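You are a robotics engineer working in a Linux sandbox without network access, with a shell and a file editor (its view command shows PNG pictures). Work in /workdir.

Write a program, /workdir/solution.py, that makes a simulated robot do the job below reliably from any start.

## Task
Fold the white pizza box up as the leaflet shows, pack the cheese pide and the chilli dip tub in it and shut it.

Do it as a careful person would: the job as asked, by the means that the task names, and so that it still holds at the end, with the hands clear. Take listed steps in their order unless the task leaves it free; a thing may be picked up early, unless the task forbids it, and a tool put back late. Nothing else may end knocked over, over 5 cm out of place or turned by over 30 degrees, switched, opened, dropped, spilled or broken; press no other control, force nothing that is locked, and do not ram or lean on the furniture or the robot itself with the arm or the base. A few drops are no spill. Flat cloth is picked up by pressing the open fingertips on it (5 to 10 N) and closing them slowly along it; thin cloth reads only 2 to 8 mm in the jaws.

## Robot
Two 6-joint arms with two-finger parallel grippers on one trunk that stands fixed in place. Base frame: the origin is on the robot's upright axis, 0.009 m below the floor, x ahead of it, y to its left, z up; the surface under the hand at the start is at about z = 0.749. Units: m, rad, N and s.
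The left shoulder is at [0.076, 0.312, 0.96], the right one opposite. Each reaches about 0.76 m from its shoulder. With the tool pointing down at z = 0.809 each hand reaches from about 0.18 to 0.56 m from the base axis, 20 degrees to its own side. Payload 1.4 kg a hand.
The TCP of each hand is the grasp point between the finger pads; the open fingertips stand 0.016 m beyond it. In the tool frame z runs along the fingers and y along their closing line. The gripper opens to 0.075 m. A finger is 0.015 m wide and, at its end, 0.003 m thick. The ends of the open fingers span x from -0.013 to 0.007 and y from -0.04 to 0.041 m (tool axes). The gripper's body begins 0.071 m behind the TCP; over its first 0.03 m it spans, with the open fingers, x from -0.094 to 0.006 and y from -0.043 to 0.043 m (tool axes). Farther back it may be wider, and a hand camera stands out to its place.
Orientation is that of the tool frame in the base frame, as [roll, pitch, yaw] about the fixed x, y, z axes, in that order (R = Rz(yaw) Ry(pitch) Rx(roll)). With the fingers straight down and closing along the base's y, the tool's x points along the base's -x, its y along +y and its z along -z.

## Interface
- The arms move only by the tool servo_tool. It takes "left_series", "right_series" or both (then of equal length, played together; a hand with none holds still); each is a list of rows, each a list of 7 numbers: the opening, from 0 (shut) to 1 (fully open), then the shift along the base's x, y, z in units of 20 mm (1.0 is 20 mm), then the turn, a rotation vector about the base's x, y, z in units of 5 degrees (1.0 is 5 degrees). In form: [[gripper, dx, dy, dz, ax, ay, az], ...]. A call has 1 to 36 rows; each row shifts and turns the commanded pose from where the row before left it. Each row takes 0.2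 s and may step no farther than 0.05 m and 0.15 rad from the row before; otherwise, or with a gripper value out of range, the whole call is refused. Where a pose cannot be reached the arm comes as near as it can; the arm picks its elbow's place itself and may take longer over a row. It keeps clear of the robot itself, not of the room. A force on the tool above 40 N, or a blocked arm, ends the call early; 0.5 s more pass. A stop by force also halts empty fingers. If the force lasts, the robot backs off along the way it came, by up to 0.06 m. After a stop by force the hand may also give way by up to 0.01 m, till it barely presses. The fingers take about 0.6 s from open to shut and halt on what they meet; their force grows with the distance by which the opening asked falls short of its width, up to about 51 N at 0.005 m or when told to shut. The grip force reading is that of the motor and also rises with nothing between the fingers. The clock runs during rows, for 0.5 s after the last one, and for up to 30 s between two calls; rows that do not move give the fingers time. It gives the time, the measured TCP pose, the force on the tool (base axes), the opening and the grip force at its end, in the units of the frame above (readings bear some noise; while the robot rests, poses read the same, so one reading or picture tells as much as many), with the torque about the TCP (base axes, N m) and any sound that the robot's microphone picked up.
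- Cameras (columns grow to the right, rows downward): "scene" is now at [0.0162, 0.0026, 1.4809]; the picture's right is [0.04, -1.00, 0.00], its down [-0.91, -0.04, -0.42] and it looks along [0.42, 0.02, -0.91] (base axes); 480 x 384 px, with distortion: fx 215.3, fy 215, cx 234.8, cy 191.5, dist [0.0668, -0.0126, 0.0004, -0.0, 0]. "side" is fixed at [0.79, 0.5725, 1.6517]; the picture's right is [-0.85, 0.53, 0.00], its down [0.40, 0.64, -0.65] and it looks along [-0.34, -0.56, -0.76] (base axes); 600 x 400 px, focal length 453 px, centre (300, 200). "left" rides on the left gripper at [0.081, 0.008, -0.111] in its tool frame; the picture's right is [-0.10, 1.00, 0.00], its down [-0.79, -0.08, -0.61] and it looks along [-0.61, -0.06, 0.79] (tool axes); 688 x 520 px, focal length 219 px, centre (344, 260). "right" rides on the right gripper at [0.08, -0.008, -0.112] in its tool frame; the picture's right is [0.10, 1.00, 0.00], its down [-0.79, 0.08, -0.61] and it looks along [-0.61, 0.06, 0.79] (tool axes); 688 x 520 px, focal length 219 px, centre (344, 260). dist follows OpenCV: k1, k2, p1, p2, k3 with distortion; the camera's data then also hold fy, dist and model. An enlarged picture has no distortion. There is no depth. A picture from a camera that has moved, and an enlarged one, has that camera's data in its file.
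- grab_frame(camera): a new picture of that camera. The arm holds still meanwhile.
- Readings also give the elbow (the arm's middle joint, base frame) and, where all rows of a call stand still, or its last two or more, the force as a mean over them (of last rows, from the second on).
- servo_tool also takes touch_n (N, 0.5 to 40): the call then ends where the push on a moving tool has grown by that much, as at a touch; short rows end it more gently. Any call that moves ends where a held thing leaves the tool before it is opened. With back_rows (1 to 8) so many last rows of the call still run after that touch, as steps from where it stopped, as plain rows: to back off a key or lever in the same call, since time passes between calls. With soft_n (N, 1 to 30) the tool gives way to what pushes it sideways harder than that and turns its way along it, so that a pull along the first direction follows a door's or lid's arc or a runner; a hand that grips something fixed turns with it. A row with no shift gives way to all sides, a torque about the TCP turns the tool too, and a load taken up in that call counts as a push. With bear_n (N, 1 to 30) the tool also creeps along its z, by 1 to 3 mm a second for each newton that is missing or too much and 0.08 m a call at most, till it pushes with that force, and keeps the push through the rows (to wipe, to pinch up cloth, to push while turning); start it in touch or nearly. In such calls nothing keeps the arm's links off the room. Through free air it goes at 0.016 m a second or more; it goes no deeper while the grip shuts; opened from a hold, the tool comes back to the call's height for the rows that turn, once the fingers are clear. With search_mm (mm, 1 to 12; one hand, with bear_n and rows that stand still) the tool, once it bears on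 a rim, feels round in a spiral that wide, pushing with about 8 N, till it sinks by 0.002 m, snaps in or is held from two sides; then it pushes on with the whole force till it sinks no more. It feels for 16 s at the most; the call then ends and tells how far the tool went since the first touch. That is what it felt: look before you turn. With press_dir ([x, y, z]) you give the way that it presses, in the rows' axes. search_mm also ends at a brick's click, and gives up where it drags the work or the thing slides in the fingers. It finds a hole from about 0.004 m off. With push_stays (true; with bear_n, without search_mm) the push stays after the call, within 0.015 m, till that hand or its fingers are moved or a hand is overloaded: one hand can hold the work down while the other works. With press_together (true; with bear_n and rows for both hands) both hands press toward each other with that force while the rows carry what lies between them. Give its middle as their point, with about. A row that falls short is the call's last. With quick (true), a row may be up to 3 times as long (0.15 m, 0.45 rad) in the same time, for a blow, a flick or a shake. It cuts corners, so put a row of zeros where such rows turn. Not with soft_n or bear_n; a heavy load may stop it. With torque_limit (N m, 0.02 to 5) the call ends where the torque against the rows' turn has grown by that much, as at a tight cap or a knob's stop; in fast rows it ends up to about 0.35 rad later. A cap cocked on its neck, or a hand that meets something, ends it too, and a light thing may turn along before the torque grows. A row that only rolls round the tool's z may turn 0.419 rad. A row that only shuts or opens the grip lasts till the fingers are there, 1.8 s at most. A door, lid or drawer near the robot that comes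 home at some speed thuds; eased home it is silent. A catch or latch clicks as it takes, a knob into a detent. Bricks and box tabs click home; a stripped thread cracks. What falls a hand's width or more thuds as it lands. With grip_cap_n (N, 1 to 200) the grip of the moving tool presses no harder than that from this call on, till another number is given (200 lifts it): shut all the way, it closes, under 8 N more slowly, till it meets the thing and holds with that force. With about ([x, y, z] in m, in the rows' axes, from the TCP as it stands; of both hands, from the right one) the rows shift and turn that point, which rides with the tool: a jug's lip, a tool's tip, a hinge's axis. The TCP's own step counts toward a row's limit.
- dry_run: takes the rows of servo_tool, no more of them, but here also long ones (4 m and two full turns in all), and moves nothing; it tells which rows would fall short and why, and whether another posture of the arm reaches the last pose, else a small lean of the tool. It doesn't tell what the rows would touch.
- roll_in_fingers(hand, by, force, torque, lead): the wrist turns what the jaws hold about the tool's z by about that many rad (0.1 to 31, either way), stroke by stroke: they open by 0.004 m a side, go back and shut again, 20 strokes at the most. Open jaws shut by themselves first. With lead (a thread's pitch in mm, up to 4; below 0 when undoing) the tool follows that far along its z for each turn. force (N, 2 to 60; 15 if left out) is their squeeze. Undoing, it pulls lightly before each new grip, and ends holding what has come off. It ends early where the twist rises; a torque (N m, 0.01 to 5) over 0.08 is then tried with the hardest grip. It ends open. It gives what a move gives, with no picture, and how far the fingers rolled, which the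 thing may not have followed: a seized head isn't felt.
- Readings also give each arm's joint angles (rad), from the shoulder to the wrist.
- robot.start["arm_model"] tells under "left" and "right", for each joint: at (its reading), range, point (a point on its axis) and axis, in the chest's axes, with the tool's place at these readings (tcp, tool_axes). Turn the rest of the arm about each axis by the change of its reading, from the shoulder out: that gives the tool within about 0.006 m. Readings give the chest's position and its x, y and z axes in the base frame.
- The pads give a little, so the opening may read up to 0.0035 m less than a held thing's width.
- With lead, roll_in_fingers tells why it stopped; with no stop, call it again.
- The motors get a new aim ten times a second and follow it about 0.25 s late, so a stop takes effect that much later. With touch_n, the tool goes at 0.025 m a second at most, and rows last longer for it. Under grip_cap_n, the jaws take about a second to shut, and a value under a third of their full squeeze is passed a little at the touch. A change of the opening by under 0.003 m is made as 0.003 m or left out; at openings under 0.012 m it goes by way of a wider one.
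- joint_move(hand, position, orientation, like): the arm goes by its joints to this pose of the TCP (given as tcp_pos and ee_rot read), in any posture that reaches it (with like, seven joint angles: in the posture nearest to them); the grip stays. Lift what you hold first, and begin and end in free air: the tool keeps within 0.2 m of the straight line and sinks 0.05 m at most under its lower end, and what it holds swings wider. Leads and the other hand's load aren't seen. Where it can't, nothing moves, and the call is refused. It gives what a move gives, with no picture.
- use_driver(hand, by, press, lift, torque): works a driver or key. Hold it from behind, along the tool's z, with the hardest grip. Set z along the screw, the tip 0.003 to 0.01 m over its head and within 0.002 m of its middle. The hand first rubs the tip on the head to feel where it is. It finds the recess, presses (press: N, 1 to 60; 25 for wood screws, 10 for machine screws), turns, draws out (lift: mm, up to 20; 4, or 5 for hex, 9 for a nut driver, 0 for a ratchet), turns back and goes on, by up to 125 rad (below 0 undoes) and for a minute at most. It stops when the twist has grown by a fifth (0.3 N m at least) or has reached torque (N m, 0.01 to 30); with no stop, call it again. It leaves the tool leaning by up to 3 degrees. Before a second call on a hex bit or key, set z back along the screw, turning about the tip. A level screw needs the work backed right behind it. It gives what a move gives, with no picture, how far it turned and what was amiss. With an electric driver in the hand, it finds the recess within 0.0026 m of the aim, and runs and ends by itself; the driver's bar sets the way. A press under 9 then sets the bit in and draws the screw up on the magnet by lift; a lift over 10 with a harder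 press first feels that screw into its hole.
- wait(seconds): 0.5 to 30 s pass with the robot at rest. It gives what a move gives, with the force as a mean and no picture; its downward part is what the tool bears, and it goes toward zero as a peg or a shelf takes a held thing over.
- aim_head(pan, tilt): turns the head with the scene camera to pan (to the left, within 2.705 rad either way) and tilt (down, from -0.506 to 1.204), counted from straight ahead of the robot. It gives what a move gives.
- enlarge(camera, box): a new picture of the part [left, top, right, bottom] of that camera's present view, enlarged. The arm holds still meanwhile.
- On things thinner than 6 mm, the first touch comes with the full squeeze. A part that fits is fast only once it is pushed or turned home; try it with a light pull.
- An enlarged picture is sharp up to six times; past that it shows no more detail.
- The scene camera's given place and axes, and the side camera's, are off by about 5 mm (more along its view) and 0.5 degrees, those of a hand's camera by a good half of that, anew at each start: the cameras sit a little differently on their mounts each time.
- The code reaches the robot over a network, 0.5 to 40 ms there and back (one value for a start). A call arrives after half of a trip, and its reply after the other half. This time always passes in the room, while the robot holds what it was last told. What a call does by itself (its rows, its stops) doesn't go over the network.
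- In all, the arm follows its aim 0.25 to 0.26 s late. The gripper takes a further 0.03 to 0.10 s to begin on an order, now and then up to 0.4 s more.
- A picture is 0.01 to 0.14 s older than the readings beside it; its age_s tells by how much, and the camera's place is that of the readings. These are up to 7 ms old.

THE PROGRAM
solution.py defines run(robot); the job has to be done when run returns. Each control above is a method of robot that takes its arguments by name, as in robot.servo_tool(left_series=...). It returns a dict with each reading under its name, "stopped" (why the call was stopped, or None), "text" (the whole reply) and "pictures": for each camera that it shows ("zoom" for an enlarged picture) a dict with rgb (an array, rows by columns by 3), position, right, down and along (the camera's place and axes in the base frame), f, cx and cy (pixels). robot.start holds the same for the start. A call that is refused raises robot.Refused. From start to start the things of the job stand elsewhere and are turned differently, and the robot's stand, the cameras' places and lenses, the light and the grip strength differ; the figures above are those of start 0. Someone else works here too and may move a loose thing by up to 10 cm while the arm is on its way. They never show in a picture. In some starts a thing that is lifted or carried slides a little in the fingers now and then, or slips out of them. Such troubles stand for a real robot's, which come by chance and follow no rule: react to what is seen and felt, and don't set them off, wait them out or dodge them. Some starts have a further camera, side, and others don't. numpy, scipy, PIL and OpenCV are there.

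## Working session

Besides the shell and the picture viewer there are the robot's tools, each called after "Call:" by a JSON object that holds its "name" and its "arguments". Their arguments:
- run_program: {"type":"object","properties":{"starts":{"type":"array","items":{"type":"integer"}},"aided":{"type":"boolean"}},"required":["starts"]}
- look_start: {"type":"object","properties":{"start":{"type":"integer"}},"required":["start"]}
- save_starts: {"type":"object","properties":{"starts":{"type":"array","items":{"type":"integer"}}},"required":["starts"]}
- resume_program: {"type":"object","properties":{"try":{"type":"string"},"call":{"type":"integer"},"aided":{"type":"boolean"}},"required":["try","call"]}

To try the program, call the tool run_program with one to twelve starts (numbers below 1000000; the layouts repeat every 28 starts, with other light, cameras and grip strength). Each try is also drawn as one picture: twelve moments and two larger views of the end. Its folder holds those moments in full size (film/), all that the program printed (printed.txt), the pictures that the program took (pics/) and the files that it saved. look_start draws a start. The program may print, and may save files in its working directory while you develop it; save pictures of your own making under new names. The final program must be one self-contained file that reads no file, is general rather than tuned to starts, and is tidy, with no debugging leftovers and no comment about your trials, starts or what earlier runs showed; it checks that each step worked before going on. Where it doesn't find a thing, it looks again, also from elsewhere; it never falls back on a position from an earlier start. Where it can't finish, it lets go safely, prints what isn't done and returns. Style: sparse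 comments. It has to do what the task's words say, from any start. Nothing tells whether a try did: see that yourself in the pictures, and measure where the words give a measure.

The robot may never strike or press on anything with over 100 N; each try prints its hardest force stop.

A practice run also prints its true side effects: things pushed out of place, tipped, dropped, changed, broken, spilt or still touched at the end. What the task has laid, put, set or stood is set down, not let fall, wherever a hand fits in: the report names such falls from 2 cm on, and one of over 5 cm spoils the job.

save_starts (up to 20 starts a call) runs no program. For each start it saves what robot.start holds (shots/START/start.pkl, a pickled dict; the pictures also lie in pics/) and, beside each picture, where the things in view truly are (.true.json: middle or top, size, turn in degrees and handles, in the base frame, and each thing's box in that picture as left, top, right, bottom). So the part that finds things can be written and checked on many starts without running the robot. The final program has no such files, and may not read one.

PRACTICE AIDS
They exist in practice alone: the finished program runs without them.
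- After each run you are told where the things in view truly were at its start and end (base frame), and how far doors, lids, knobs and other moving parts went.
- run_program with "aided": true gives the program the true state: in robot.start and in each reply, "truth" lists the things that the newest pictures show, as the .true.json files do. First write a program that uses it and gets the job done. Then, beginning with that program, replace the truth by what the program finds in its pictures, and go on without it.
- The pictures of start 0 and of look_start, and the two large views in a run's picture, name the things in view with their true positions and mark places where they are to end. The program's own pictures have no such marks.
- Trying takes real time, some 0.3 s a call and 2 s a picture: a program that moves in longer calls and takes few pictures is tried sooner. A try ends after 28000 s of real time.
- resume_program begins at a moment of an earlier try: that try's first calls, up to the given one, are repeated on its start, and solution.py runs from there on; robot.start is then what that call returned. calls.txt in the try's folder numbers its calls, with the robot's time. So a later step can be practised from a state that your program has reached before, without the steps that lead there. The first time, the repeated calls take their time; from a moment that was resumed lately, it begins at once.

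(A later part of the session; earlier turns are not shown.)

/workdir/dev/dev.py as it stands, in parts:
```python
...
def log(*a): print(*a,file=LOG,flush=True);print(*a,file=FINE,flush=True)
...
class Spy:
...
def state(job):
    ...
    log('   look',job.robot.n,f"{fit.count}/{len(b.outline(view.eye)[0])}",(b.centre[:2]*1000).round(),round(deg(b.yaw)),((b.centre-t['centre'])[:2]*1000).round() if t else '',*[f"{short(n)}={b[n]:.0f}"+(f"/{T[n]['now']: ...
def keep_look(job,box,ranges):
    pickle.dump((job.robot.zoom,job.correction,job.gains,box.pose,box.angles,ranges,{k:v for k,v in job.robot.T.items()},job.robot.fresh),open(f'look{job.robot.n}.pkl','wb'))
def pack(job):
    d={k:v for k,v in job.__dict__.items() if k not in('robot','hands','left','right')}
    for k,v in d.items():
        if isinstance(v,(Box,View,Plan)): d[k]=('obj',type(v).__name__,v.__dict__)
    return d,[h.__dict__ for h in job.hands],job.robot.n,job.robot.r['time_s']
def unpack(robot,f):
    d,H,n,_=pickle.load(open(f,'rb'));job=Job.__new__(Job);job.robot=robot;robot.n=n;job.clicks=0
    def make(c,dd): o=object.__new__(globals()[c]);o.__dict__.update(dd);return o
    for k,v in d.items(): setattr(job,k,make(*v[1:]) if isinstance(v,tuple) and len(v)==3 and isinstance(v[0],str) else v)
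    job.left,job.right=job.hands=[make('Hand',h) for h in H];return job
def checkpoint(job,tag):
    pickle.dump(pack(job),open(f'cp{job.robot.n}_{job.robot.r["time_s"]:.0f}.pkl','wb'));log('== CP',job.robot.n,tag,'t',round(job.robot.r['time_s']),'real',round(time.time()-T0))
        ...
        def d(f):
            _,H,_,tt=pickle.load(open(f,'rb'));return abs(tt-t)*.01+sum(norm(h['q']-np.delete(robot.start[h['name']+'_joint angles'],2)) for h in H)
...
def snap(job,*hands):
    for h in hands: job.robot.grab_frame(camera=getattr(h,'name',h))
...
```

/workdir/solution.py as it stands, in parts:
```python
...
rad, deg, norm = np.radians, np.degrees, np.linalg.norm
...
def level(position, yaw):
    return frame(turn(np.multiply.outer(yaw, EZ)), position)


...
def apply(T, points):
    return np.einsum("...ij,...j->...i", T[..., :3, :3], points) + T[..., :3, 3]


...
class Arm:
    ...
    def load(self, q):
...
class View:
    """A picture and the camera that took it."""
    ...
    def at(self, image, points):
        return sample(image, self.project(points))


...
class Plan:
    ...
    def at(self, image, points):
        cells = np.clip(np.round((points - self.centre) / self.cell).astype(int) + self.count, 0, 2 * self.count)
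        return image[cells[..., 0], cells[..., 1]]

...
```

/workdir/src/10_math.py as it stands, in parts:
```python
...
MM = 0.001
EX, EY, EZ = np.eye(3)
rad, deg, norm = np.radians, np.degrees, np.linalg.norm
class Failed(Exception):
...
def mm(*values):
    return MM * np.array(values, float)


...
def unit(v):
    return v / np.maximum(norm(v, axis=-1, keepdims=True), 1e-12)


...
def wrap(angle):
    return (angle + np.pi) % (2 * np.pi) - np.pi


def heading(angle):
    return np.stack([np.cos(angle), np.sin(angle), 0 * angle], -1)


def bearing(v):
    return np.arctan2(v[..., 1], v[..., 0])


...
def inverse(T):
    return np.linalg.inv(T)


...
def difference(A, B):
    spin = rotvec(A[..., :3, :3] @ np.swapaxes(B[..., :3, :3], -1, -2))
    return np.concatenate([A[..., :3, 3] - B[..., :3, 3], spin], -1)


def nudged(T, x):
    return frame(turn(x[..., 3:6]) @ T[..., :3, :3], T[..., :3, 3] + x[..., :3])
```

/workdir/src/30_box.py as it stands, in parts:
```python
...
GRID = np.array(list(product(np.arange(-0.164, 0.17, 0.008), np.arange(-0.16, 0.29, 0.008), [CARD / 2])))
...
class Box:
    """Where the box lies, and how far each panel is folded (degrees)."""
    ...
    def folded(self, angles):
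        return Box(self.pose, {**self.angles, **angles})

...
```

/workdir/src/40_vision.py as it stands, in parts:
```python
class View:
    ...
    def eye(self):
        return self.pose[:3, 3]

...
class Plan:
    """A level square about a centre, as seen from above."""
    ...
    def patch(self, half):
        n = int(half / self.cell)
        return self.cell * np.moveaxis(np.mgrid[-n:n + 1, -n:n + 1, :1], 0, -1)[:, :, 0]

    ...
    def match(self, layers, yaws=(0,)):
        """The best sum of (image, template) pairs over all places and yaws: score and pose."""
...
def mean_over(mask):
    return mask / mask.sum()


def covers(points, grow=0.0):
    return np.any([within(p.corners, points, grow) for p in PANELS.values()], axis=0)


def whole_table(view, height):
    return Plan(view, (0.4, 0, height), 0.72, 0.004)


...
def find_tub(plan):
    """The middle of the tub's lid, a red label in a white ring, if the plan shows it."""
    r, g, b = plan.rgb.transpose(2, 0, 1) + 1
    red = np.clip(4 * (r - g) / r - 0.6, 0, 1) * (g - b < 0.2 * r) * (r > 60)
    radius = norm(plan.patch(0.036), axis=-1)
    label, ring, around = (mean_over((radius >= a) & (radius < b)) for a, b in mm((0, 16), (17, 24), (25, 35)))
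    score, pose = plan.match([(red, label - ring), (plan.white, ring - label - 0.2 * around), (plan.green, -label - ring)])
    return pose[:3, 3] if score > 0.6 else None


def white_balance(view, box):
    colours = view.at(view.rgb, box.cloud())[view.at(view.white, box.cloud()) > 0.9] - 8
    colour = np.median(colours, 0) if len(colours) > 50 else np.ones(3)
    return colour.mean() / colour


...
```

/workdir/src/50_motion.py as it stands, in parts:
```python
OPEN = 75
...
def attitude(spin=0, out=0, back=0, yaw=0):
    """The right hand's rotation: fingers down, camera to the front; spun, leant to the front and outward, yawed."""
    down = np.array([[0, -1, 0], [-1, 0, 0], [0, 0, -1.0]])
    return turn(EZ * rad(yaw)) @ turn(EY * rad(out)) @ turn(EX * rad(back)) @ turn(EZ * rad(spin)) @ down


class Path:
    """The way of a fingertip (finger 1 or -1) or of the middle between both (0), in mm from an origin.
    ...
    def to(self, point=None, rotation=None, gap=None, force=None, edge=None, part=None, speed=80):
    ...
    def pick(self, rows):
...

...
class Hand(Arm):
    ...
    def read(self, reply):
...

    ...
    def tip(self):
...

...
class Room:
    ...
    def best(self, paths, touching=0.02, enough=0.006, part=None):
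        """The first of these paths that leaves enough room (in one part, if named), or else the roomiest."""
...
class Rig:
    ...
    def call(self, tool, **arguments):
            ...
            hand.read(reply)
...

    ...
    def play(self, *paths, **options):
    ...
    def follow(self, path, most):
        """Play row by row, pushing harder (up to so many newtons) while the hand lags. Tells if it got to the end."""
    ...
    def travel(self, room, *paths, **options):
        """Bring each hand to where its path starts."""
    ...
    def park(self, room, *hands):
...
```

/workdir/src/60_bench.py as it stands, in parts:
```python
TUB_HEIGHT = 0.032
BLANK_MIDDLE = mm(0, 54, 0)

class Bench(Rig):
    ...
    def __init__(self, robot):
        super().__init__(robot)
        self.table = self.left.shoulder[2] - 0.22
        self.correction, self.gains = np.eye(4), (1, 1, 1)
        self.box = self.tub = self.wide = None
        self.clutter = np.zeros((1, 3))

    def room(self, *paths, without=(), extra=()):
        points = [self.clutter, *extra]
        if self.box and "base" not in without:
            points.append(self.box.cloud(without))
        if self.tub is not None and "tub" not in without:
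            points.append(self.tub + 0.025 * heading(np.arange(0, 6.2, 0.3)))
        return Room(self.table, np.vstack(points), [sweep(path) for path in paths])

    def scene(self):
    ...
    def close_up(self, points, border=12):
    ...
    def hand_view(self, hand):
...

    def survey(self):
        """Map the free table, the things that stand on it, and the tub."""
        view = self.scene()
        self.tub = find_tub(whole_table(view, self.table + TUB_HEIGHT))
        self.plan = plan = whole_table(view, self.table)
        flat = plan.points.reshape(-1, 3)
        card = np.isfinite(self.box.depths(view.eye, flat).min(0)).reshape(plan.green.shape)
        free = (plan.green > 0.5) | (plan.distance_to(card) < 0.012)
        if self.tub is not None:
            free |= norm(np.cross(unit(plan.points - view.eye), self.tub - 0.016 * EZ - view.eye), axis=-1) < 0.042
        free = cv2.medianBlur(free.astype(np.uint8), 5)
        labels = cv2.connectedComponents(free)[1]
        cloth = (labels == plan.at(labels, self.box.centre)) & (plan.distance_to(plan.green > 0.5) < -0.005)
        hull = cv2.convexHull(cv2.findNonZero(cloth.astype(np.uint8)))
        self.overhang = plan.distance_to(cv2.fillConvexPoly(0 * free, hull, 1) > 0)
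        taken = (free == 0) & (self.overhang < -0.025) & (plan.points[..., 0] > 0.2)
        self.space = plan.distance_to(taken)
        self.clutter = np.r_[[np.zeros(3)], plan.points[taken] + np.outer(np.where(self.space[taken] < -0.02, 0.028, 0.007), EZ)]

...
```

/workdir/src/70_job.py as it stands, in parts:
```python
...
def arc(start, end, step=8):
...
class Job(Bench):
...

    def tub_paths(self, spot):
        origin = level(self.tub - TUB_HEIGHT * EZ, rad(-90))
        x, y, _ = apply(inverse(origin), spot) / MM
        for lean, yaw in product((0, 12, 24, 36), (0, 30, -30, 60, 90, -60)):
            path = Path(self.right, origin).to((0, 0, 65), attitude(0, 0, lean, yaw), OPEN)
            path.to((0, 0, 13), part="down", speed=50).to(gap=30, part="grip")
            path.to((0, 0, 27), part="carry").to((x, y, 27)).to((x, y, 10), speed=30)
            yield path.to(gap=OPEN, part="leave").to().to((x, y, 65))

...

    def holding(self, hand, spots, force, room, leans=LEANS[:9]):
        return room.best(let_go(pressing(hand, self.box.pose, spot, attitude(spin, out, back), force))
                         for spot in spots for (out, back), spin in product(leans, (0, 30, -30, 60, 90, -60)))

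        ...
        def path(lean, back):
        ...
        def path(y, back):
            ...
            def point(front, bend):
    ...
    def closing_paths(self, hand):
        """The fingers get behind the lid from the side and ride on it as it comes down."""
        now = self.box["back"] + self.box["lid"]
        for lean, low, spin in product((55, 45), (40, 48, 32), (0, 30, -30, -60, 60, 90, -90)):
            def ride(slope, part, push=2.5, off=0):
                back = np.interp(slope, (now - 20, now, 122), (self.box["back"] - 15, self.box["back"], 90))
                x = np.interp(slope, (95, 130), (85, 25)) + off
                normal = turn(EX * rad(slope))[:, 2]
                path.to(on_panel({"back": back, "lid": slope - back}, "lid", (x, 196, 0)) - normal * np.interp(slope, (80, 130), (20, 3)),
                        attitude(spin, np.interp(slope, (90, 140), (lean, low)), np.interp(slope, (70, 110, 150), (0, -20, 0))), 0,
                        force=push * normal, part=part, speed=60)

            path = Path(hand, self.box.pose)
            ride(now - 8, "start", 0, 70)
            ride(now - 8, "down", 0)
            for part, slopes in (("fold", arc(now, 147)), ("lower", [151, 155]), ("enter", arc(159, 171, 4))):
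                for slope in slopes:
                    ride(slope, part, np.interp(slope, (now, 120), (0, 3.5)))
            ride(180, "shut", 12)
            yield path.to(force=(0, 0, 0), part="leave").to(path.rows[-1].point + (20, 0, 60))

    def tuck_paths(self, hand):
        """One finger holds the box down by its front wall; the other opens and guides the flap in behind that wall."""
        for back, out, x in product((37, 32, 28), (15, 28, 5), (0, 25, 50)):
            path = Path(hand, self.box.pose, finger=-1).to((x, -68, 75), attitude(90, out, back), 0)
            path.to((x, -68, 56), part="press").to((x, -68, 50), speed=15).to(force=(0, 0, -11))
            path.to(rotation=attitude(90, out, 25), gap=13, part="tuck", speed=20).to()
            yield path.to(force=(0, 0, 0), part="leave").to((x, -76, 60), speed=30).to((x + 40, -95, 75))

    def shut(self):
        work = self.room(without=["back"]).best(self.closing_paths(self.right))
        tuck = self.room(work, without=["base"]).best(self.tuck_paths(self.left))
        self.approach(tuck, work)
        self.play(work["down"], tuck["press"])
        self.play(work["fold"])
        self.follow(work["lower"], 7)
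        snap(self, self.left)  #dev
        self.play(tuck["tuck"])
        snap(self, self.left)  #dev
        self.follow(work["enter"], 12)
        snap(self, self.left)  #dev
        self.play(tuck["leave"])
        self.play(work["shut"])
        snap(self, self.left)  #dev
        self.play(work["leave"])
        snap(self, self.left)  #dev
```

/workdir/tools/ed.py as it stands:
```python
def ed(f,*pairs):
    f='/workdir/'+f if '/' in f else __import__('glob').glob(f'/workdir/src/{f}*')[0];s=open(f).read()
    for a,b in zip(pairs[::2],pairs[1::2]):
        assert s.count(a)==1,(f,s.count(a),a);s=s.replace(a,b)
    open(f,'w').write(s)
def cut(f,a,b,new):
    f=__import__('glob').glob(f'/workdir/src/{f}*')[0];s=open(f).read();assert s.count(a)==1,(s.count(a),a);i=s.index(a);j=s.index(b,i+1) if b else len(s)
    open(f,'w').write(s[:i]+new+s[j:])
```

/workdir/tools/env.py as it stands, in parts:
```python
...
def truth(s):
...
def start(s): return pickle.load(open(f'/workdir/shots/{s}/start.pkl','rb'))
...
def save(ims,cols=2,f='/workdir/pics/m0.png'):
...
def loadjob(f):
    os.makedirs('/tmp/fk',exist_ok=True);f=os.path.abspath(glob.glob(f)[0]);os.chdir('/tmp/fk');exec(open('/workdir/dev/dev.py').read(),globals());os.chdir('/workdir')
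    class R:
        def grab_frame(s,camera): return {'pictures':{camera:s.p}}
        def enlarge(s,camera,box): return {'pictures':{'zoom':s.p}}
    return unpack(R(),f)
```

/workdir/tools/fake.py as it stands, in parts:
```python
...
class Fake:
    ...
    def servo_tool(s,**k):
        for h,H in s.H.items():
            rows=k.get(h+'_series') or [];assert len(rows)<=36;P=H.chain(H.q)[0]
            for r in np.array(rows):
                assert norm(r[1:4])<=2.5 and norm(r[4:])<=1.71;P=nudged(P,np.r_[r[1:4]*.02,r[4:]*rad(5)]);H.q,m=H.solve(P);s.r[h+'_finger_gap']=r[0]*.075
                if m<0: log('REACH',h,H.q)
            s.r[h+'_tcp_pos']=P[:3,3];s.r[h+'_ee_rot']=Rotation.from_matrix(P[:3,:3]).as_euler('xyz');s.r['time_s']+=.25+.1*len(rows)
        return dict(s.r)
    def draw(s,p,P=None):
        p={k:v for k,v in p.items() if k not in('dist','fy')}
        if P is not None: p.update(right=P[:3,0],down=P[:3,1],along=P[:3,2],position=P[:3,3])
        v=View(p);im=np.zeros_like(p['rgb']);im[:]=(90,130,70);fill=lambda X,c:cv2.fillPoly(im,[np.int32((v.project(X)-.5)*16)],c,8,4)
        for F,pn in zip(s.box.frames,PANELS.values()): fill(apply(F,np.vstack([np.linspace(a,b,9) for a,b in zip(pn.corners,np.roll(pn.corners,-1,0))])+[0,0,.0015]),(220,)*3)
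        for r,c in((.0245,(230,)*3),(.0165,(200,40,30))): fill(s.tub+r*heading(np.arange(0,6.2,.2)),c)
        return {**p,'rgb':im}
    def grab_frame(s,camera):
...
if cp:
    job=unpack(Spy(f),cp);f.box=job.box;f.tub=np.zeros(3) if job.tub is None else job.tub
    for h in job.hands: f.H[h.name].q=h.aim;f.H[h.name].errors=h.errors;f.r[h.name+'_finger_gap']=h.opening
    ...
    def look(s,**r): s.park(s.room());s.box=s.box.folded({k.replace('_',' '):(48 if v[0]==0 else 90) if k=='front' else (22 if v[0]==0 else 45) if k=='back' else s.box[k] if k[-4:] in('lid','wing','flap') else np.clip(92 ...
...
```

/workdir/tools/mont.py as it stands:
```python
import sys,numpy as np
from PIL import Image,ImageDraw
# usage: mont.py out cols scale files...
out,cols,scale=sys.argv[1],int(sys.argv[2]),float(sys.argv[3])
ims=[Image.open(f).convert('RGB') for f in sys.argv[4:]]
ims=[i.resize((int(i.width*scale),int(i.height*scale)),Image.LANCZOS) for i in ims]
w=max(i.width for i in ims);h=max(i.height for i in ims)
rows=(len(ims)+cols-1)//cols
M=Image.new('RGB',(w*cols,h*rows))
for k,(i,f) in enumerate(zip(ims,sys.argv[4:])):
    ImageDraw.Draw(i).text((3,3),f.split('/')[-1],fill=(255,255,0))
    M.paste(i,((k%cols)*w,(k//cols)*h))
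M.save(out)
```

Call:
{"name": "resume_program", "arguments": {"try": "043_start25", "call": 414, "aided": true}}

```text
start 25: the program ran to its end; ended at 965 s after 34 calls; force stops 0; side effects: none; picture: runs/044_start25/film.png
truly, at the start (base frame, m): white pizza box middle [0.47, -0.112, 0.747], turned -96.0 degrees; cheese pide middle [0.39, 0.215, 0.763], turned -36.0 degrees; white pizza box inside top [0.471, -0.112, 0.749], turned -96.0 degrees; chilli dip tub middle [0.371, -0.325, 0.762], turned -95.0 degrees; white pizza box right front ear middle [0.359, -0.246, 0.747], turned to -0.0 degrees (shut 90.0, open 0.0); white pizza box left front ear middle [0.388, 0.041, 0.747], turned to -0.0 degrees (shut 90.0, open 0.0); white pizza box inner wall middle [0.325, -0.097, 0.747], turned to 0.0 degrees (shut 90.0, open 0.0); white pizza box right side middle [0.455, -0.256, 0.747], turned to 0.0 degrees (shut 90.0, open 0.0); white pizza box wall top middle [0.35, -0.1, 0.747], turned to -0.0 degrees (shut 90.0, open 0.0); white pizza box front wall middle [0.376, -0.103, 0.747], turned to -0.0 degrees (shut 90.0, open 0.0); white pizza box left side middle [0.484, 0.031, 0.747], turned to 0.0 degrees (shut 90.0, open 0.0); pide board middle [0.39, 0.215, 0.749], turned -124.0 degrees; white pizza box right back ear middle [0.548, -0.265, 0.747], turned to 0.0 degrees (shut 90.0, open 0.0); white pizza box back wall middle [0.563, -0.122, 0.747], turned to -0.0 degrees (shut 90.0, open 0.0); white pizza box left back ear middle [0.578, 0.021, 0.747], turned to 0.0 degrees (shut 90.0, open 0.0); white pizza box right lid wing middle [0.641, -0.265, 0.747], turned to 0.0 degrees (shut 90.0, open 0.0)
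truly, at the end (base frame, m): white pizza box middle [0.387, 0.006, 0.747], turned -126.0 degrees; cheese pide middle [0.391, 0.215, 0.763], turned -36.0 degrees; white pizza box inside top [0.389, 0.005, 0.749], turned -126.0 degrees; chilli dip tub middle [0.41, -0.376, 0.762], turned -96.0 degrees; pide board middle [0.391, 0.216, 0.749], turned -124.0 degrees; white pizza box right lid wing middle [0.384, -0.137, 0.85], turned to 89.5 degrees (shut 90.0, open 0.0)
truly, parts that move: white pizza box right front ear turns from 90 (shut) to 0 (open) degrees: -0 at the start, -0 to -0 on the way, -0 at the end; white pizza box left front ear turns from 90 (shut) to 0 (open) degrees: -0 at the start, -0 to -0 on the way, -0 at the end; white pizza box inner wall turns from 90 (shut) to 0 (open) degrees: 0 at the start, 0 to 93.4 on the way, 92.5 at the end; white pizza box right side turns from 90 (shut) to 0 (open) degrees: 0 at the start, 0 to 90.1 on the way, 90 at the end; white pizza box wall top turns from 90 (shut) to 0 (open) degrees: -0 at the start, -0 to 87.3 on the way, 86.6 at the end; white pizza box front wall turns from 90 (shut) to 0 (open) degrees: -0 at the start, -0 to 89.6 on the way, 89.4 at the end; white pizza box left side turns from 90 (shut) to 0 (open) degrees: 0 at the start, 0 to 89.1 on the way, 89.1 at the end; white pizza box right back ear turns from 90 (shut) to 0 (open) degrees: 0 at the start, 0 to 92 on the way, 92 at the end
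```

```bash
cd /workdir && tools/fine 'plan'; d=$(ls -d runs/*|tail -1); python3 tools/mont.py pics/m.png 3 0.5 $(ls $d/pics/*_left.png | tail -5) $(ls $d/pics/*_scene.png | tail -1)
```

```text
resume /workdir/runs/043_start25/cp414_904.pkl
 sight left 150 1.9
 r.down (84 184 58) e(-1 0 -3) F(1 0 0) l.press (-5 -67 53) e(-5 1 3) F(0 0 -11) 
 r.fold (26 2 89) e(1 -5 -5) F(1 -1 -2) back=91 lid=62
 0 r.lower (26 2 88) e(1 -2 -1) F(-1 -1 -4) 
 1 r.lower (23 4 87) e(-2 3 3) F(0 -1 -4) 
 1 r.lower (22 5 87) e(-3 3 3) F(0 -2 -5) 
 1 r.lower (22 4 87) e(-3 3 3) F(0 -3 -6) 
 1 r.lower (22 4 87) e(-3 3 3) F(0 -3 -7) 
 1 r.lower (22 4 87) e(-3 3 3) F(0 -3 -7) 
 1 r.lower (22 4 87) e(-3 3 3) F(0 -3 -7) 
 1 r.lower (22 4 87) e(-3 3 3) F(0 -3 -7) 
 1 r.lower (22 4 87) e(-3 3 3) F(0 -3 -7) 
 r.lower (22 4 87) e(-3 3 3) F(0 -3 -7) 
 l.tuck (-4 -67 52) e(-4 1 2) F(0 0 -12) back=86 flap=87 box+[-2 1 0 0 0]
 0 r.enter (19 12 91) e(-6 14 12) F(-2 -2 -7) 
 0 r.enter (19 12 91) e(-6 13 12) F(-2 -3 -10) 
 0 r.enter (18 12 92) e(-7 13 13) F(-1 -4 -12) 
 0 r.enter (19 10 91) e(-6 11 12) F(-1 -5 -15) 
 0 r.enter (18 11 91) e(-7 12 12) F(-1 -5 -15) 
 0 r.enter (18 11 91) e(-7 12 12) F(-1 -5 -15) 
 0 r.enter (18 11 91) e(-7 12 12) F(-1 -5 -15) 
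 0 r.enter (18 11 91) e(-7 12 12) F(-1 -5 -15) 
 r.enter (18 11 91) e(-7 17 28) F(-1 -5 -15) 
 l.leave (38 -99 70) e(-2 -4 -5) F(1 0 2) back=91 lid=82 flap=56 box+[-27 -22 0 -14 0]
 r.shut (42 -34 52) e(17 -26 1) F(-8 1 -20) lid=89 flap=9
 r.leave (44 -10 108) e(-1 -2 -3) F(2 0 2) back=86 lid=76 flap=40 box+[21 15 0 0 0]
 box+[ 41 49 0 -17 0]
```

View /workdir/pics/m.png

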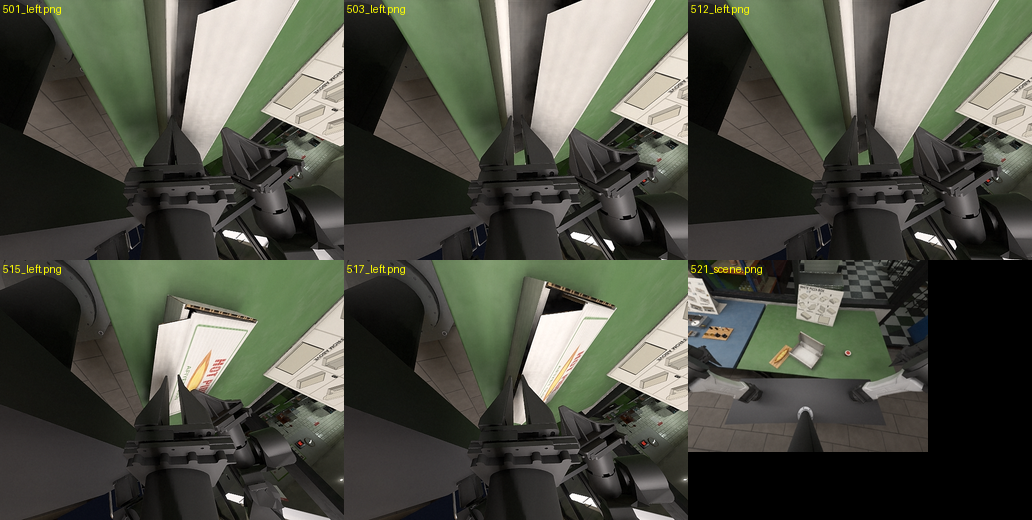

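```bash
cd /workdir && python3 - <<'E'
exec(open('tools/ed.py').read())
ed('70','''            path.to(rotation=attitude(90, out, 25), gap=13, part="tuck", speed=20).to()
''','''            path.to(rotation=attitude(90, out, 6), gap=14, part="tuck", speed=25).to()
            path.to(rotation=attitude(90, out, 17), gap=11, part="enter", speed=12)
''','''        self.follow(work["lower"], 7)
        snap(self, self.left)  #dev
        self.play(tuck["tuck"])
        snap(self, self.left)  #dev
        self.follow(work["enter"], 12)
''','''        self.play(tuck["tuck"])
        snap(self, self.left)  #dev
        self.follow(work["lower"], 12)
        snap(self, self.left)  #dev
        self.play(tuck["enter"])
        self.follow(work["enter"], 12)
''','("lower", [151, 155]), ("enter", arc(159, 171, 4))','("lower", [153, 158]), ("enter", arc(163, 171, 4))')
E
tools/build <<'E'
def script(job,resumed):
    job.shut()
    job.call('wait',seconds=20);snap(job,'scene');log(state(job))
E
tools/fk 25 runs/043_start25/cp414*
```

```text
 plan right 30 #0 plan left 8 #19 
```

Call:
{"name": "resume_program", "arguments": {"try": "043_start25", "call": 414, "aided": true}}

```text
start 25: the program ran to its end; ended at 964 s after 35 calls; force stops 0; side effects: none; picture: runs/045_start25/film.png
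truly, at the start (base frame, m): white pizza box middle [0.47, -0.112, 0.747], turned -96.0 degrees; cheese pide middle [0.39, 0.215, 0.763], turned -36.0 degrees; white pizza box inside top [0.471, -0.112, 0.749], turned -96.0 degrees; chilli dip tub middle [0.371, -0.325, 0.762], turned -95.0 degrees; white pizza box right front ear middle [0.359, -0.246, 0.747], turned to -0.0 degrees (shut 90.0, open 0.0); white pizza box left front ear middle [0.388, 0.041, 0.747], turned to -0.0 degrees (shut 90.0, open 0.0); white pizza box inner wall middle [0.325, -0.097, 0.747], turned to 0.0 degrees (shut 90.0, open 0.0); white pizza box right side middle [0.455, -0.256, 0.747], turned to 0.0 degrees (shut 90.0, open 0.0); white pizza box wall top middle [0.35, -0.1, 0.747], turned to -0.0 degrees (shut 90.0, open 0.0); white pizza box front wall middle [0.376, -0.103, 0.747], turned to -0.0 degrees (shut 90.0, open 0.0); white pizza box left side middle [0.484, 0.031, 0.747], turned to 0.0 degrees (shut 90.0, open 0.0); pide board middle [0.39, 0.215, 0.749], turned -124.0 degrees; white pizza box right back ear middle [0.548, -0.265, 0.747], turned to 0.0 degrees (shut 90.0, open 0.0); white pizza box back wall middle [0.563, -0.122, 0.747], turned to -0.0 degrees (shut 90.0, open 0.0); white pizza box left back ear middle [0.578, 0.021, 0.747], turned to 0.0 degrees (shut 90.0, open 0.0); white pizza box right lid wing middle [0.641, -0.265, 0.747], turned to 0.0 degrees (shut 90.0, open 0.0)
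truly, at the end (base frame, m): white pizza box middle [0.347, -0.048, 0.747], turned -100.0 degrees; cheese pide middle [0.39, 0.215, 0.763], turned -36.0 degrees; white pizza box inside top [0.349, -0.049, 0.749], turned -100.0 degrees; chilli dip tub middle [0.41, -0.376, 0.762], turned -96.0 degrees; white pizza box wall top middle [0.279, -0.036, 0.792], turned to 86.4 degrees (shut 90.0, open 0.0); white pizza box lid middle [0.352, -0.049, 0.789], turned to 93.1 degrees (shut 90.0, open 0.0); white pizza box front wall middle [0.276, -0.035, 0.77], turned to 89.4 degrees (shut 90.0, open 0.0); white pizza box inner wall middle [0.283, -0.037, 0.771], turned to 92.7 degrees (shut 90.0, open 0.0); white pizza box lid flap middle [0.287, -0.037, 0.767], turned to 87.1 degrees (shut 90.0, open 0.0); white pizza box right lid wing middle [0.329, -0.164, 0.772], turned to 88.5 degrees (shut 90.0, open 0.0); white pizza box right side middle [0.325, -0.168, 0.77], turned to 90.0 degrees (shut 90.0, open 0.0); white pizza box left lid wing middle [0.371, 0.067, 0.772], turned to 88.3 degrees (shut 90.0, open 0.0); white pizza box back wall middle [0.417, -0.061, 0.77], turned to 89.8 degrees (shut 90.0, open 0.0); white pizza box left side middle [0.369, 0.071, 0.77], turned to 89.5 degrees (shut 90.0, open 0.0); white pizza box right back ear middle [0.397, -0.155, 0.77], turned to 90.2 degrees (shut 90.0, open 0.0); white pizza box right front ear middle [0.263, -0.127, 0.77], turned to 89.6 degrees (shut 90.0, open 0.0)
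truly, parts that move: white pizza box right front ear turns from 90 (shut) to 0 (open) degrees: -0 at the start, -0 to 89.6 on the way, 89.6 at the end; white pizza box left front ear turns from 90 (shut) to 0 (open) degrees: -0 at the start, -0 to 89.6 on the way, 89.6 at the end; white pizza box inner wall turns from 90 (shut) to 0 (open) degrees: 0 at the start, 0 to 92.7 on the way, 92.7 at the end; white pizza box right side turns from 90 (shut) to 0 (open) degrees: 0 at the start, 0 to 90 on the way, 90 at the end; white pizza box wall top turns from 90 (shut) to 0 (open) degrees: -0 at the start, -0 to 86.4 on the way, 86.4 at the end; white pizza box front wall turns from 90 (shut) to 0 (open) degrees: -0 at the start, -0 to 89.4 on the way, 89.4 at the end; white pizza box left side turns from 90 (shut) to 0 (open) degrees: 0 at the start, 0 to 89.5 on the way, 89.5 at the end; white pizza box right back ear turns from 90 (shut) to 0 (open) degrees: 0 at the start, 0 to 92 on the way, 90.2 at the end
```

```bash
cd /workdir && tools/fine 'plan' | uniq; d=$(ls -d runs/*|tail -1); python3 tools/mont.py pics/m.png 3 0.5 $(ls $d/pics/*_left.png | tail -5) $(ls $d/pics/*_scene.png | tail -1)
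```

```text
resume /workdir/runs/043_start25/cp414_904.pkl
 sight left 201 1.7
 r.down (84 183 57) e(-1 -1 -4) F(1 0 0) l.press (20 -67 52) e(-5 1 2) F(0 0 -11) 
 r.fold (27 1 89) e(2 -6 -5) F(0 -1 -2) back=91 lid=62
 l.tuck (22 -67 51) e(-3 1 1) F(0 0 -12) g13 back=83 lid=67 flap=104 RB=89
 0 r.lower (23 8 93) e(-2 6 6) F(-2 -1 -6) 
 0 r.lower (23 8 92) e(-2 5 6) F(-2 -3 -8) 
 0 r.lower (22 8 92) e(-3 5 6) F(-1 -4 -10) 
 0 r.lower (21 7 92) e(-4 5 6) F(0 -6 -12) 
 r.lower (21 7 92) e(-4 8 12) F(0 -6 -12) 
 l.enter (21 -73 51) e(-4 -5 1) F(0 1 -12) back=90 lid=71 flap=111 box+[-8 -4 0 -4 0]
 0 r.enter (28 -8 74) e(3 -5 0) F(-2 0 -3) back=85 lid=78 flap=105
 1 r.enter (29 -10 70) e(4 -5 2) F(-3 1 -4) back=86 lid=80 flap=105
 2 r.enter (28 -10 68) e(3 -4 4) F(-4 1 -5) back=86 lid=81 flap=106
 2 r.enter (28 -10 67) e(3 -4 4) F(-4 0 -7) back=86 lid=81 flap=106
 2 r.enter (28 -10 67) e(3 -4 3) F(-3 0 -8) back=86 lid=82 flap=105
 2 r.enter (27 -10 67) e(2 -4 3) F(-3 0 -10) back=86 lid=82 flap=105
 2 r.enter (27 -11 66) e(2 -4 3) F(-3 -1 -12) back=86 lid=82 flap=105
 2 r.enter (26 -11 67) e(1 -5 3) F(-2 -1 -14) back=86 lid=82 flap=105
 2 r.enter (26 -11 67) e(1 -4 3) F(-2 -1 -14) back=86 lid=82 flap=105
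 r.enter (26 -11 67) e(1 -4 3) F(-2 -1 -14) back=86 lid=82 flap=105
 l.leave (63 -94 72) e(-2 1 -3) F(1 -1 2) back=91 lid=92 flap=88 box+[ -4 -11 0 -3 0]
 r.shut (38 -21 46) e(13 -13 -5) F(-5 1 -16) 
 r.leave (44 -9 107) e(-1 -1 -4) F(2 0 2) box+[5 4 0 2 0]
```

View /workdir/pics/m.png

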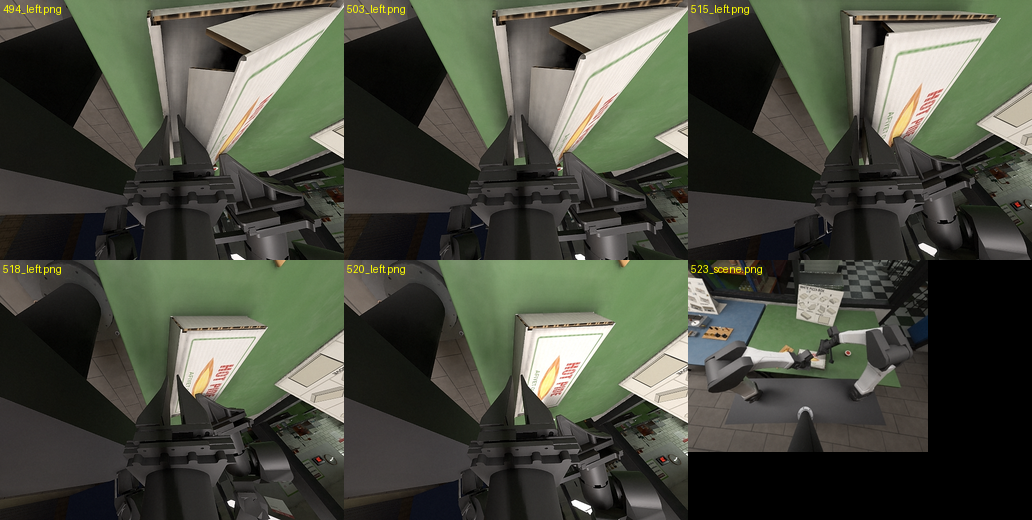

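```bash
cd /workdir && cat tools/env.py | head -20; cat > /tmp/p.py <<'E'
exec(open('/workdir/solution.py').read().split('import pickle,os')[0])
import pickle,json,glob
from PIL import Image
rows=[]
for cam in ('scene','left'):
    T=[]
    for n in (0,3,14,22,25,20,7):
        st=pickle.load(open(f'shots/{n}/start.pkl','rb'));tr={t['name']:t for f in glob.glob(f'shots/{n}/pics/*.true.json') for t in json.load(open(f))['things']}
        p=tr['cheese pide'];v=View(st['pictures'][cam]);g=np.moveaxis(np.mgrid[-150:150,-75:75,:1],0,-1)[:,:,0]*.001
        T.append(v.at(v.rgb,apply(level(np.array(p['centre'])+[0,0,.005],rad(p['yaw'])),g))-8)
    rows.append(np.hstack(T))
print(p)
Image.fromarray(np.uint8(np.clip(np.vstack(rows),0,255))).save('pics/m.png')
E
python3 /tmp/p.py
```

```text
import pickle,json,glob,time,sys,os
for f in sorted(glob.glob('/workdir/src/*.py')): exec(compile(open(f).read(),f,'exec'))
np.set_printoptions(precision=2,suppress=True,linewidth=170)
def truth(s):
    T={}
    for f in glob.glob(f'/workdir/shots/{s}/pics/*.true.json'):
        for t in json.load(open(f))['things']: T[t['name']]=t
    return T
def start(s): return pickle.load(open(f'/workdir/shots/{s}/start.pkl','rb'))
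def pic(f):
    p=json.load(open(f[:-4]+'.json'));p['rgb']=cv2.imread(f)[...,::-1].copy();return p
def draw(view,box,k=2):
    im=cv2.resize((view.rgb-8).clip(0,255).astype(np.uint8),None,fx=k,fy=k)
    for u in view.project(box.outline(view.eye)[1])*k: cv2.circle(im,tuple(int(x) for x in u),1,(255,0,0),-1)
    return im
def save(ims,cols=2,f='/workdir/pics/m0.png'):
    h=max(i.shape[0] for i in ims);w=max(i.shape[1] for i in ims);M=np.zeros((h*-(-len(ims)//cols),w*cols,3),np.uint8)
    for k,i in enumerate(ims): M[k//cols*h:,k%cols*w:][:i.shape[0],:i.shape[1]]=i
    cv2.imwrite(f,M[...,::-1])
def loadjob(f):
{'name': 'cheese pide', 'centre': [0.496, 0.372, 0.757], 'size': [0.19, 0.054, 0.022], 'yaw': 45.0, 'tilt': 0, 'foot_top_z': [0.746, 0.768], 'box': [434, 207, 507, 270]}
```

View /workdir/pics/m.png

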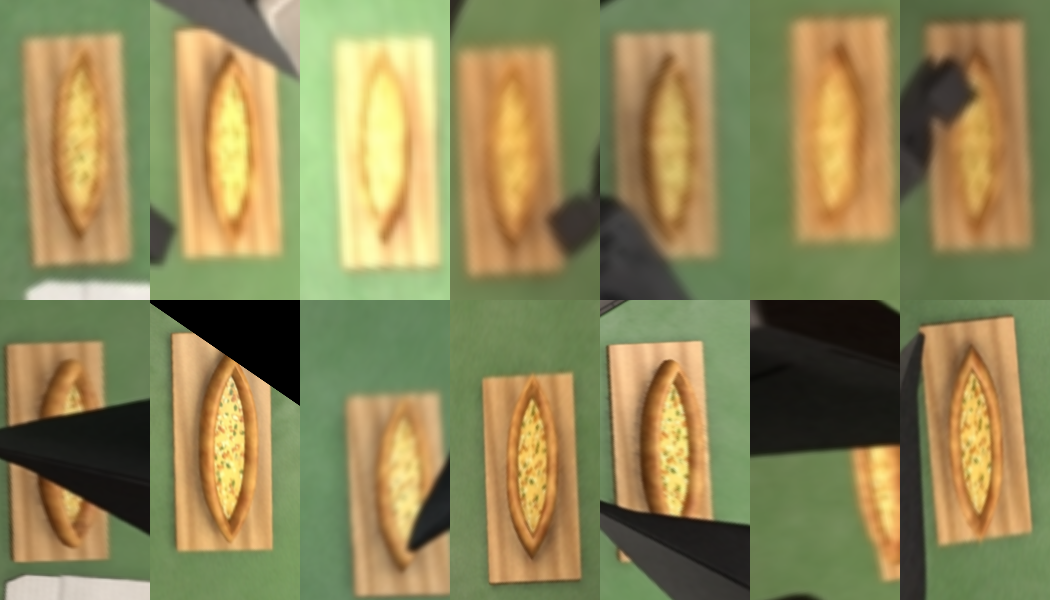

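```bash
cd /workdir && python3 - <<'E'
exec(open('tools/ed.py').read())
ed('40','''def white_balance(''','''def find_pide(plan, step):
    """The pose of the pide, a boat of yellow cheese in a darker crust, if the plan shows it."""
    r, g, b = plan.rgb.transpose(2, 0, 1) + 1
    warm = (b < 0.8 * r) & (g < 1.05 * r) & (g > 1.15 * b) & (r > 50)
    x, y, _ = np.moveaxis(plan.patch(0.1), -1, 0) / MM
    cheese, inner, outer = (abs(y) / width + (x / length) ** 2 < 1 for length, width in ((70, 15), (76, 18), (95, 27)))
    cheese, crust = mean_over(cheese), mean_over(outer & ~inner)
    score, pose = plan.match([(np.where(warm, g / r, 0.4), cheese), (np.where(warm, g / r, 1.1), -crust)], np.arange(0, 180, step))
    log("   pide", round(score, 3))  #dev
    return pose if score > 0.06 else None


def white_balance(''')
E
cat > /tmp/p.py <<'E'
exec(open('/workdir/tools/env.py').read())
def log(*a): print(a[1],end=' ')
for n in range(28):
    st=start(n);T=truth(n);p=T['cheese pide'];b=T['white pizza box'];v=View(st['pictures']['scene'])
    v=View(st['pictures']['scene'],gains=white_balance(v,Box(level(np.array(b['centre']),rad(b['yaw'])))))
    print(n,end=': ');P=find_pide(whole_table(v,p['centre'][2]+.005),6)
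    print(None if P is None else (int(norm(P[:2,3]-p['centre'][:2])*1000),int((deg(bearing(P[:3,0]))-p['yaw']+90)%180-90)),end=' | ')
E
time python3 /tmp/p.py
```

```text
0: 0.112 (8, 2) | 1: 0.115 (10, 5) | 2: 0.118 (1, 1) | 3: 0.203 (5, 1) | 4: 0.102 (10, -2) | 5: 0.185 (12, 3) | 6: 0.133 (2, -1) | 7: 0.065 (4, -3) | 8: 0.088 (7, 2) | 9: 0.112 (3, 1) | 10: 0.103 (2, 1) | 11: 0.145 (4, 3) | 12: 0.107 (30, -1) | 13: 0.115 (13, 0) | 14: 0.136 (11, 3) | 15: 0.087 (11, -2) | 16: 0.097 (3, 3) | 17: 0.201 (6, 2) | 18: 0.126 (7, 1) | 19: 0.104 (1, 3) | 20: 0.099 (15, 1) | 21: 0.172 (16, 1) | 22: 0.084 (14, -1) | 23: 0.112 (9, 0) | 24: 0.165 (10, 2) | 25: 0.104 (3, 0) | 26: 0.102 (13, 1) | 27: 0.08 (3, -2) | 
real	0m10.201s
user	0m10.174s
sys	0m0.209s
```

```bash
cd /workdir && python3 - <<'E'
exec(open('tools/ed.py').read())
ed('40','score > 0.06 else None','score > 0.045 else None','def find_pide(plan, step):','def find_pide(plan):','np.arange(0, 180, step))','np.arange(0, 180, 1.25 * plan.cell / MM))',
'''    """The middle of the tub's lid, a red label in a white ring, if the plan shows it."""''','''    """The pose of the tub, a red label in a white ring, if the plan shows it."""''',
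'return pose[:3, 3] if score > 0.6 else None','return pose if score > 0.6 else None','''    log("   pide", round(score, 3))  #dev\n''','')
ed('60','''TUB_HEIGHT = 0.032
''','''Thing = namedtuple("Thing", "name find height size grip")
TUB = Thing("tub", find_tub, 0.032, (0.025, 0.025), 8)
PIDE = Thing("pide", find_pide, 0.017, (0.095, 0.027), 4.5)
''','''        self.box = self.tub = self.wide = None
''','''        self.box = self.wide = None
        self.places = {}
''','''        if self.tub is not None and "tub" not in without:
            points.append(self.tub + 0.025 * heading(np.arange(0, 6.2, 0.3)))
''','''        for thing, pose in self.places.items():
            if thing.name not in without:
                points.append(apply(pose, heading(np.arange(0, 6.2, 0.15)) * (*thing.size, 0) + thing.height * EZ))
''','''        """Map the free table, the things that stand on it, and the tub."""
        view = self.scene()
        self.tub = find_tub(whole_table(view, self.table + TUB_HEIGHT))
''','''        """Map the free table and what stands on it, but for the box and the tub."""
        tub, view = apply(self.locate(TUB), TUB.height / 2 * EZ), self.wide
''','''        if self.tub is not None:
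            free |= norm(np.cross(unit(plan.points - view.eye), self.tub - 0.016 * EZ - view.eye), axis=-1) < 0.042
''','''        free |= norm(np.cross(unit(plan.points - view.eye), tub - view.eye), axis=-1) < 0.042
''','''    def survey(self):''','''    def spot(self, thing, view, near):
        """Where the view shows a thing's foot, near a point."""
        pose = thing.find(Plan(view, near + thing.height * EZ, 0.12 + thing.size[0], 0.0015))
        return None if pose is None else nudged(pose, np.r_[-thing.height * EZ, 0, 0, 0])

    def locate(self, thing):
        """Find the tub or the pide from the head, or else with the hands' cameras."""
        foot = self.table + 0.005 * (thing is PIDE)
        self.park(self.room())
        pose = thing.find(whole_table(self.scene(), foot + thing.height))
        if pose is not None:
            view = self.close_up(apply(pose, 0.13 * heading(np.arange(8.0))))
            pose = self.spot(thing, view, np.r_[pose[:2, 3], foot])
        for (x, y), hand in product(((330, 400), (300, 540), (120, 420)), self.hands):
            if pose is None:
                room, origin = self.room(), level(foot * EZ, rad(-90))
                self.travel(room, room.best(Path(hand, origin).to((x, y, 220), attitude(0, 0, back), OPEN) for back in (0, 15, 30)))
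                pose = thing.find(Plan(self.hand_view(hand), np.r_[hand.tip()[:2], foot + thing.height], 0.3, 0.003))
                pose = None if pose is None else nudged(pose, np.r_[-thing.height * EZ, 0, 0, 0])
                self.park(room)
        if pose is None:
            raise Failed("the %s is not in sight" % thing.name)
        self.places[thing] = pose
        found(self, thing)  #dev
        return pose

    def survey(self):''')
cut('70','    def tub_paths(','    def holding(','''    def carry_paths(self, hand, thing, goals, rise):
        """Take a thing across its width, and set it down at one of the goals."""
        pose = self.places[thing]
        if thing is PIDE:
            turns, depth, leans = (0, 180), 3, [(0, 0), (14, 0), (-14, 0), (26, 0), (-26, 0), (36, 0)]
            leans += [(out, back) for back in (8, -8, 15, -15) for out in (26, 36, 14, -14)]
        else:
            turns, depth, leans = range(0, 360, 30), 11, [(0, 0), (12, 0), (24, 0), (36, 0)]
        starts = [pose @ level(np.zeros(3), rad(angle)) for angle in turns]
        starts.sort(key=lambda start: start[:3, 0] @ (pose[:3, 3] - hand.shoulder))
        for lean, goal, start in product(leans, goals, starts[:7]):
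            def at(place, height):
                return place[:3, 3] / MM + height * EZ, place[:3, :3] @ attitude(90, *lean)

            path = Path(hand, np.eye(4), side=1).to(*at(start, 70), OPEN)
            path.to(*at(start, depth), part="down", speed=50).to(gap=25, part="grip")
            path.to(*at(start, depth + 15), part="lift", speed=30).to(*at(start, depth + rise), part="carry", speed=60)
            path.to(*at(goal, depth + rise), speed=100)
            path.to(*at(goal, depth + 10), part="lower", speed=60).to(*at(goal, depth - 3), speed=20)
            yield path.to(gap=2 * thing.size[1] / MM + 13, part="leave").to().to().to(*at(goal, 75))

    def carry(self, thing, goals, rise):
        for _ in range(4):
            hands = sorted(self.hands, key=lambda hand: norm(hand.shoulder - self.places[thing][:3, 3]))
            path = self.room(without=[thing.name]).best(
                (path for hand in hands for path in self.carry_paths(hand, thing, goals, rise)), touching=0.034, enough=0.003)
            hand, expected = path.hand, self.places[thing]
            self.travel(self.room(), path)
            seen = self.spot(thing, self.hand_view(hand), expected[:3, 3])
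            if seen is None:
                raise Failed("the %s is not where it was seen" % thing.name)
            spin = wrap(2 * difference(seen, expected)[5]) / 2 * (thing is PIDE)
            self.places[thing] = level(seen[:3, 3], bearing(expected[:3, 0]) + spin)
            found(self, thing)  #dev
            if norm((seen - expected)[:3, 3]) < 0.012 and abs(spin) < 0.12:
                break
        picking = Path(hand, self.places[thing] @ inverse(expected), side=1, rows=path.rows)
        self.play(picking["down"])
        self.play(picking["grip"], grip_cap_n=thing.grip)
        self.call("wait", seconds=1.5)
        try:
            self.play(picking["lift"])
            if hand.gap > 0.035:
                self.play(path["carry"])
            if hand.gap > 0.035:
                self.play(path["lower"])
        except (Failed, self.robot.Refused):
            self.travel(self.room(without=[thing.name]), picking.pick([path.rows[0]._replace(gap=25)]))
            self.play(picking.pick([row._replace(gap=25) for row in path["down"].rows]).to(gap=OPEN).to().to())
            raise
        if hand.gap < 0.035:
            raise Failed("the %s is not in the fingers" % thing.name)
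        self.play(path["leave"])
        self.places[thing] = min(goals, key=lambda goal: norm(goal[:3, 3] - hand.tip()))

    def clear_tub(self, way):
        """Set the tub aside if it stands where the blank or the hands have to go."""
        swept = cKDTree(apply(way[:, None], GRID[covers(GRID)]).reshape(-1, 3)[:, :2])
        beside = apply(way[-1], mm((190, -10, 0), (160, -120, 0), (170, 150, 0)))[:, :2]
        tub = self.places[TUB][:3, 3]

        def space(points):
            return np.minimum(swept.query(points[..., :2])[0], cKDTree(beside).query(points[..., :2])[0] - 0.025)

        if space(tub) > 0.055:
            return
        spots = np.array(list(product(np.arange(0.27, 0.52, 0.015), np.arange(-0.56, -0.15, 0.015), [self.table])))
        cost = norm(spots - tub, axis=1) + 10 * np.maximum(0.1 - space(spots), 0)
        cost += 20 * np.maximum(self.plan.at(self.overhang, spots) + 0.06, 0)
        cost += 5 * np.maximum(0.035 - self.plan.at(self.space, spots), 0)
        self.carry(TUB, [level(spots[cost.argmin()], rad(yaw)) for yaw in (180, 150, 210)], 16)
        self.park(self.room())

    def pack(self, thing):
        if thing is PIDE:
            spots = [(-8, y, yaw) for y in (-12, -4) for yaw in (174, -6)]
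        else:
            taken = apply(inverse(self.box.pose) @ self.places[PIDE], mm(*[(x, 0, 0) for x in range(-70, 71, 10)]))
            spots = sorted(((70, 30), (-70, 30), (70, -24), (-70, -24)),
                           key=lambda spot: -min(norm(taken - mm(*spot, 0), axis=1).min(), 0.044))
            spots = [(*spots[0], yaw) for yaw in (-90, -60, -30, -120)]
        self.carry(thing, [self.box.pose @ level(mm(x, y, 3), rad(yaw)) for x, y, yaw in spots], 60)
        self.park(self.room())

    def packed(self, thing):
        rim = apply(inverse(self.box.pose) @ self.locate(thing), heading(np.arange(0, 6.2, 0.3)) * (*thing.size, 0))
        return (abs(rim[:, :2] - mm(0, 7)) < mm(116, 61)).all()

''')
ed('70','''            path.to(rotation=attitude(90, out, 6), gap=14, part="tuck", speed=25).to()
            path.to(rotation=attitude(90, out, 17), gap=11, part="enter", speed=12)
''','''            path.to(rotation=attitude(90, out, 8), gap=13, part="tuck", speed=25).to()
            path.to(rotation=attitude(90, out, 21), gap=9, part="enter", speed=12)
            path.to((x, -70, 50), attitude(90, out, 26), 0, part="shut", speed=12)
''','''            for part, slopes in (("fold", arc(now, 147)), ("lower", [153, 158]), ("enter", arc(163, 171, 4))):
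''','''            for part, slopes in (("fold", arc(now, 147)), ("tuck", [150]), ("lower", arc(151, 163, 1.4)), ("enter", [166, 169]),
                                 ("shut", [172, 175, 178, 181])):
''','''            ride(180, "shut", 12)
''','')
cut('70','        self.play(tuck["tuck"])',None,'''        self.play(tuck["tuck"], work["tuck"])
        self.play(tuck["enter"], work["lower"])
        self.follow(work["enter"], 8)
        snap(self, self.left)  #dev
        self.play(tuck["shut"], work.pick(work["enter"].rows[-1:]))
        home = self.follow(work["shut"], 14)
        snap(self, self.left)  #dev
        self.call("wait", seconds=3)
        self.play(work["leave"])
        self.play(tuck["leave"])
        self.box = self.box.folded({"back": 90, "lid": 90, "flap": 90})
        self.look()
''')
ed('dev/dev.py','def keep_look','''def found(job,thing):
    t=job.robot.T.get({'tub':'chilli dip tub','pide':'cheese pide'}[thing.name]);P=job.places[thing]
    log('   found',thing.name,(P[:2,3]*1000).round(),round(deg(bearing(P[:3,0]))),*(((P[:2,3]-t['centre'][:2])*1000).round(),t['yaw'],t['tilt']) if t else '')
def keep_look''','''    for k,v in d.items():
        if isinstance(v,(Box''','''    d['places']={k.name:v for k,v in job.places.items()}
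    for k,v in d.items():
        if isinstance(v,(Box''','''    job.left,job.right=job.hands=''','''    job.places={dict(tub=TUB,pide=PIDE)[k]:v for k,v in d['places'].items()} if 'places' in d else {TUB:level(d['tub']-.032*EZ,0.)}
    job.left,job.right=job.hands=''')
ed('tools/fake.py',"f.tub=np.zeros(3) if job.tub is None else job.tub","f.tub=apply(job.places[TUB],.032*EZ)",
"        return {**p,'rgb':im}","""        pd=T['cheese pide'];u=np.cos(np.arange(0,6.2,.1));sg=np.sign(np.sin(np.arange(0,6.2,.1)))
        for L,W,c in((.095,.027,(190,110,50)),(.07,.016,(220,200,90))): fill(apply(level(np.array(pd['centre'])+[0,0,.005],rad(pd['yaw'])),np.c_[L*u,sg*W*(1-u*u),0*u]),c)
        return {**p,'rgb':im}""")
E
tools/build <<'E'
def script(job,resumed):
    for t in (PIDE,TUB):
        job.locate(t);job.pack(t);log('packed',job.packed(t))
    job.look();checkpoint(job,'packed')
    job.shut()
E
tools/fk 25 runs/043_start25/cp414*
```

```text
 plan left 7 #4 ERROR Failed('the pide is not in the fingers') [('pack', 1212), ('carry', 1182)] 
```

```bash
cd /workdir && sed -i "s/s.r\[h+'_finger_gap'\]=r\[0\]\*.075/s.r[h+'_finger_gap']=.05 if abs(r[0]-1\/3)<1e-6 else r[0]*.075/" tools/fake.py; tools/fk 25 runs/043_start25/cp414*
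```

```text
 plan left 7 #4 plan right 6 #28 == CP 444 packed t 24 real 4 plan right 30 #0 plan left 11 #19 
```

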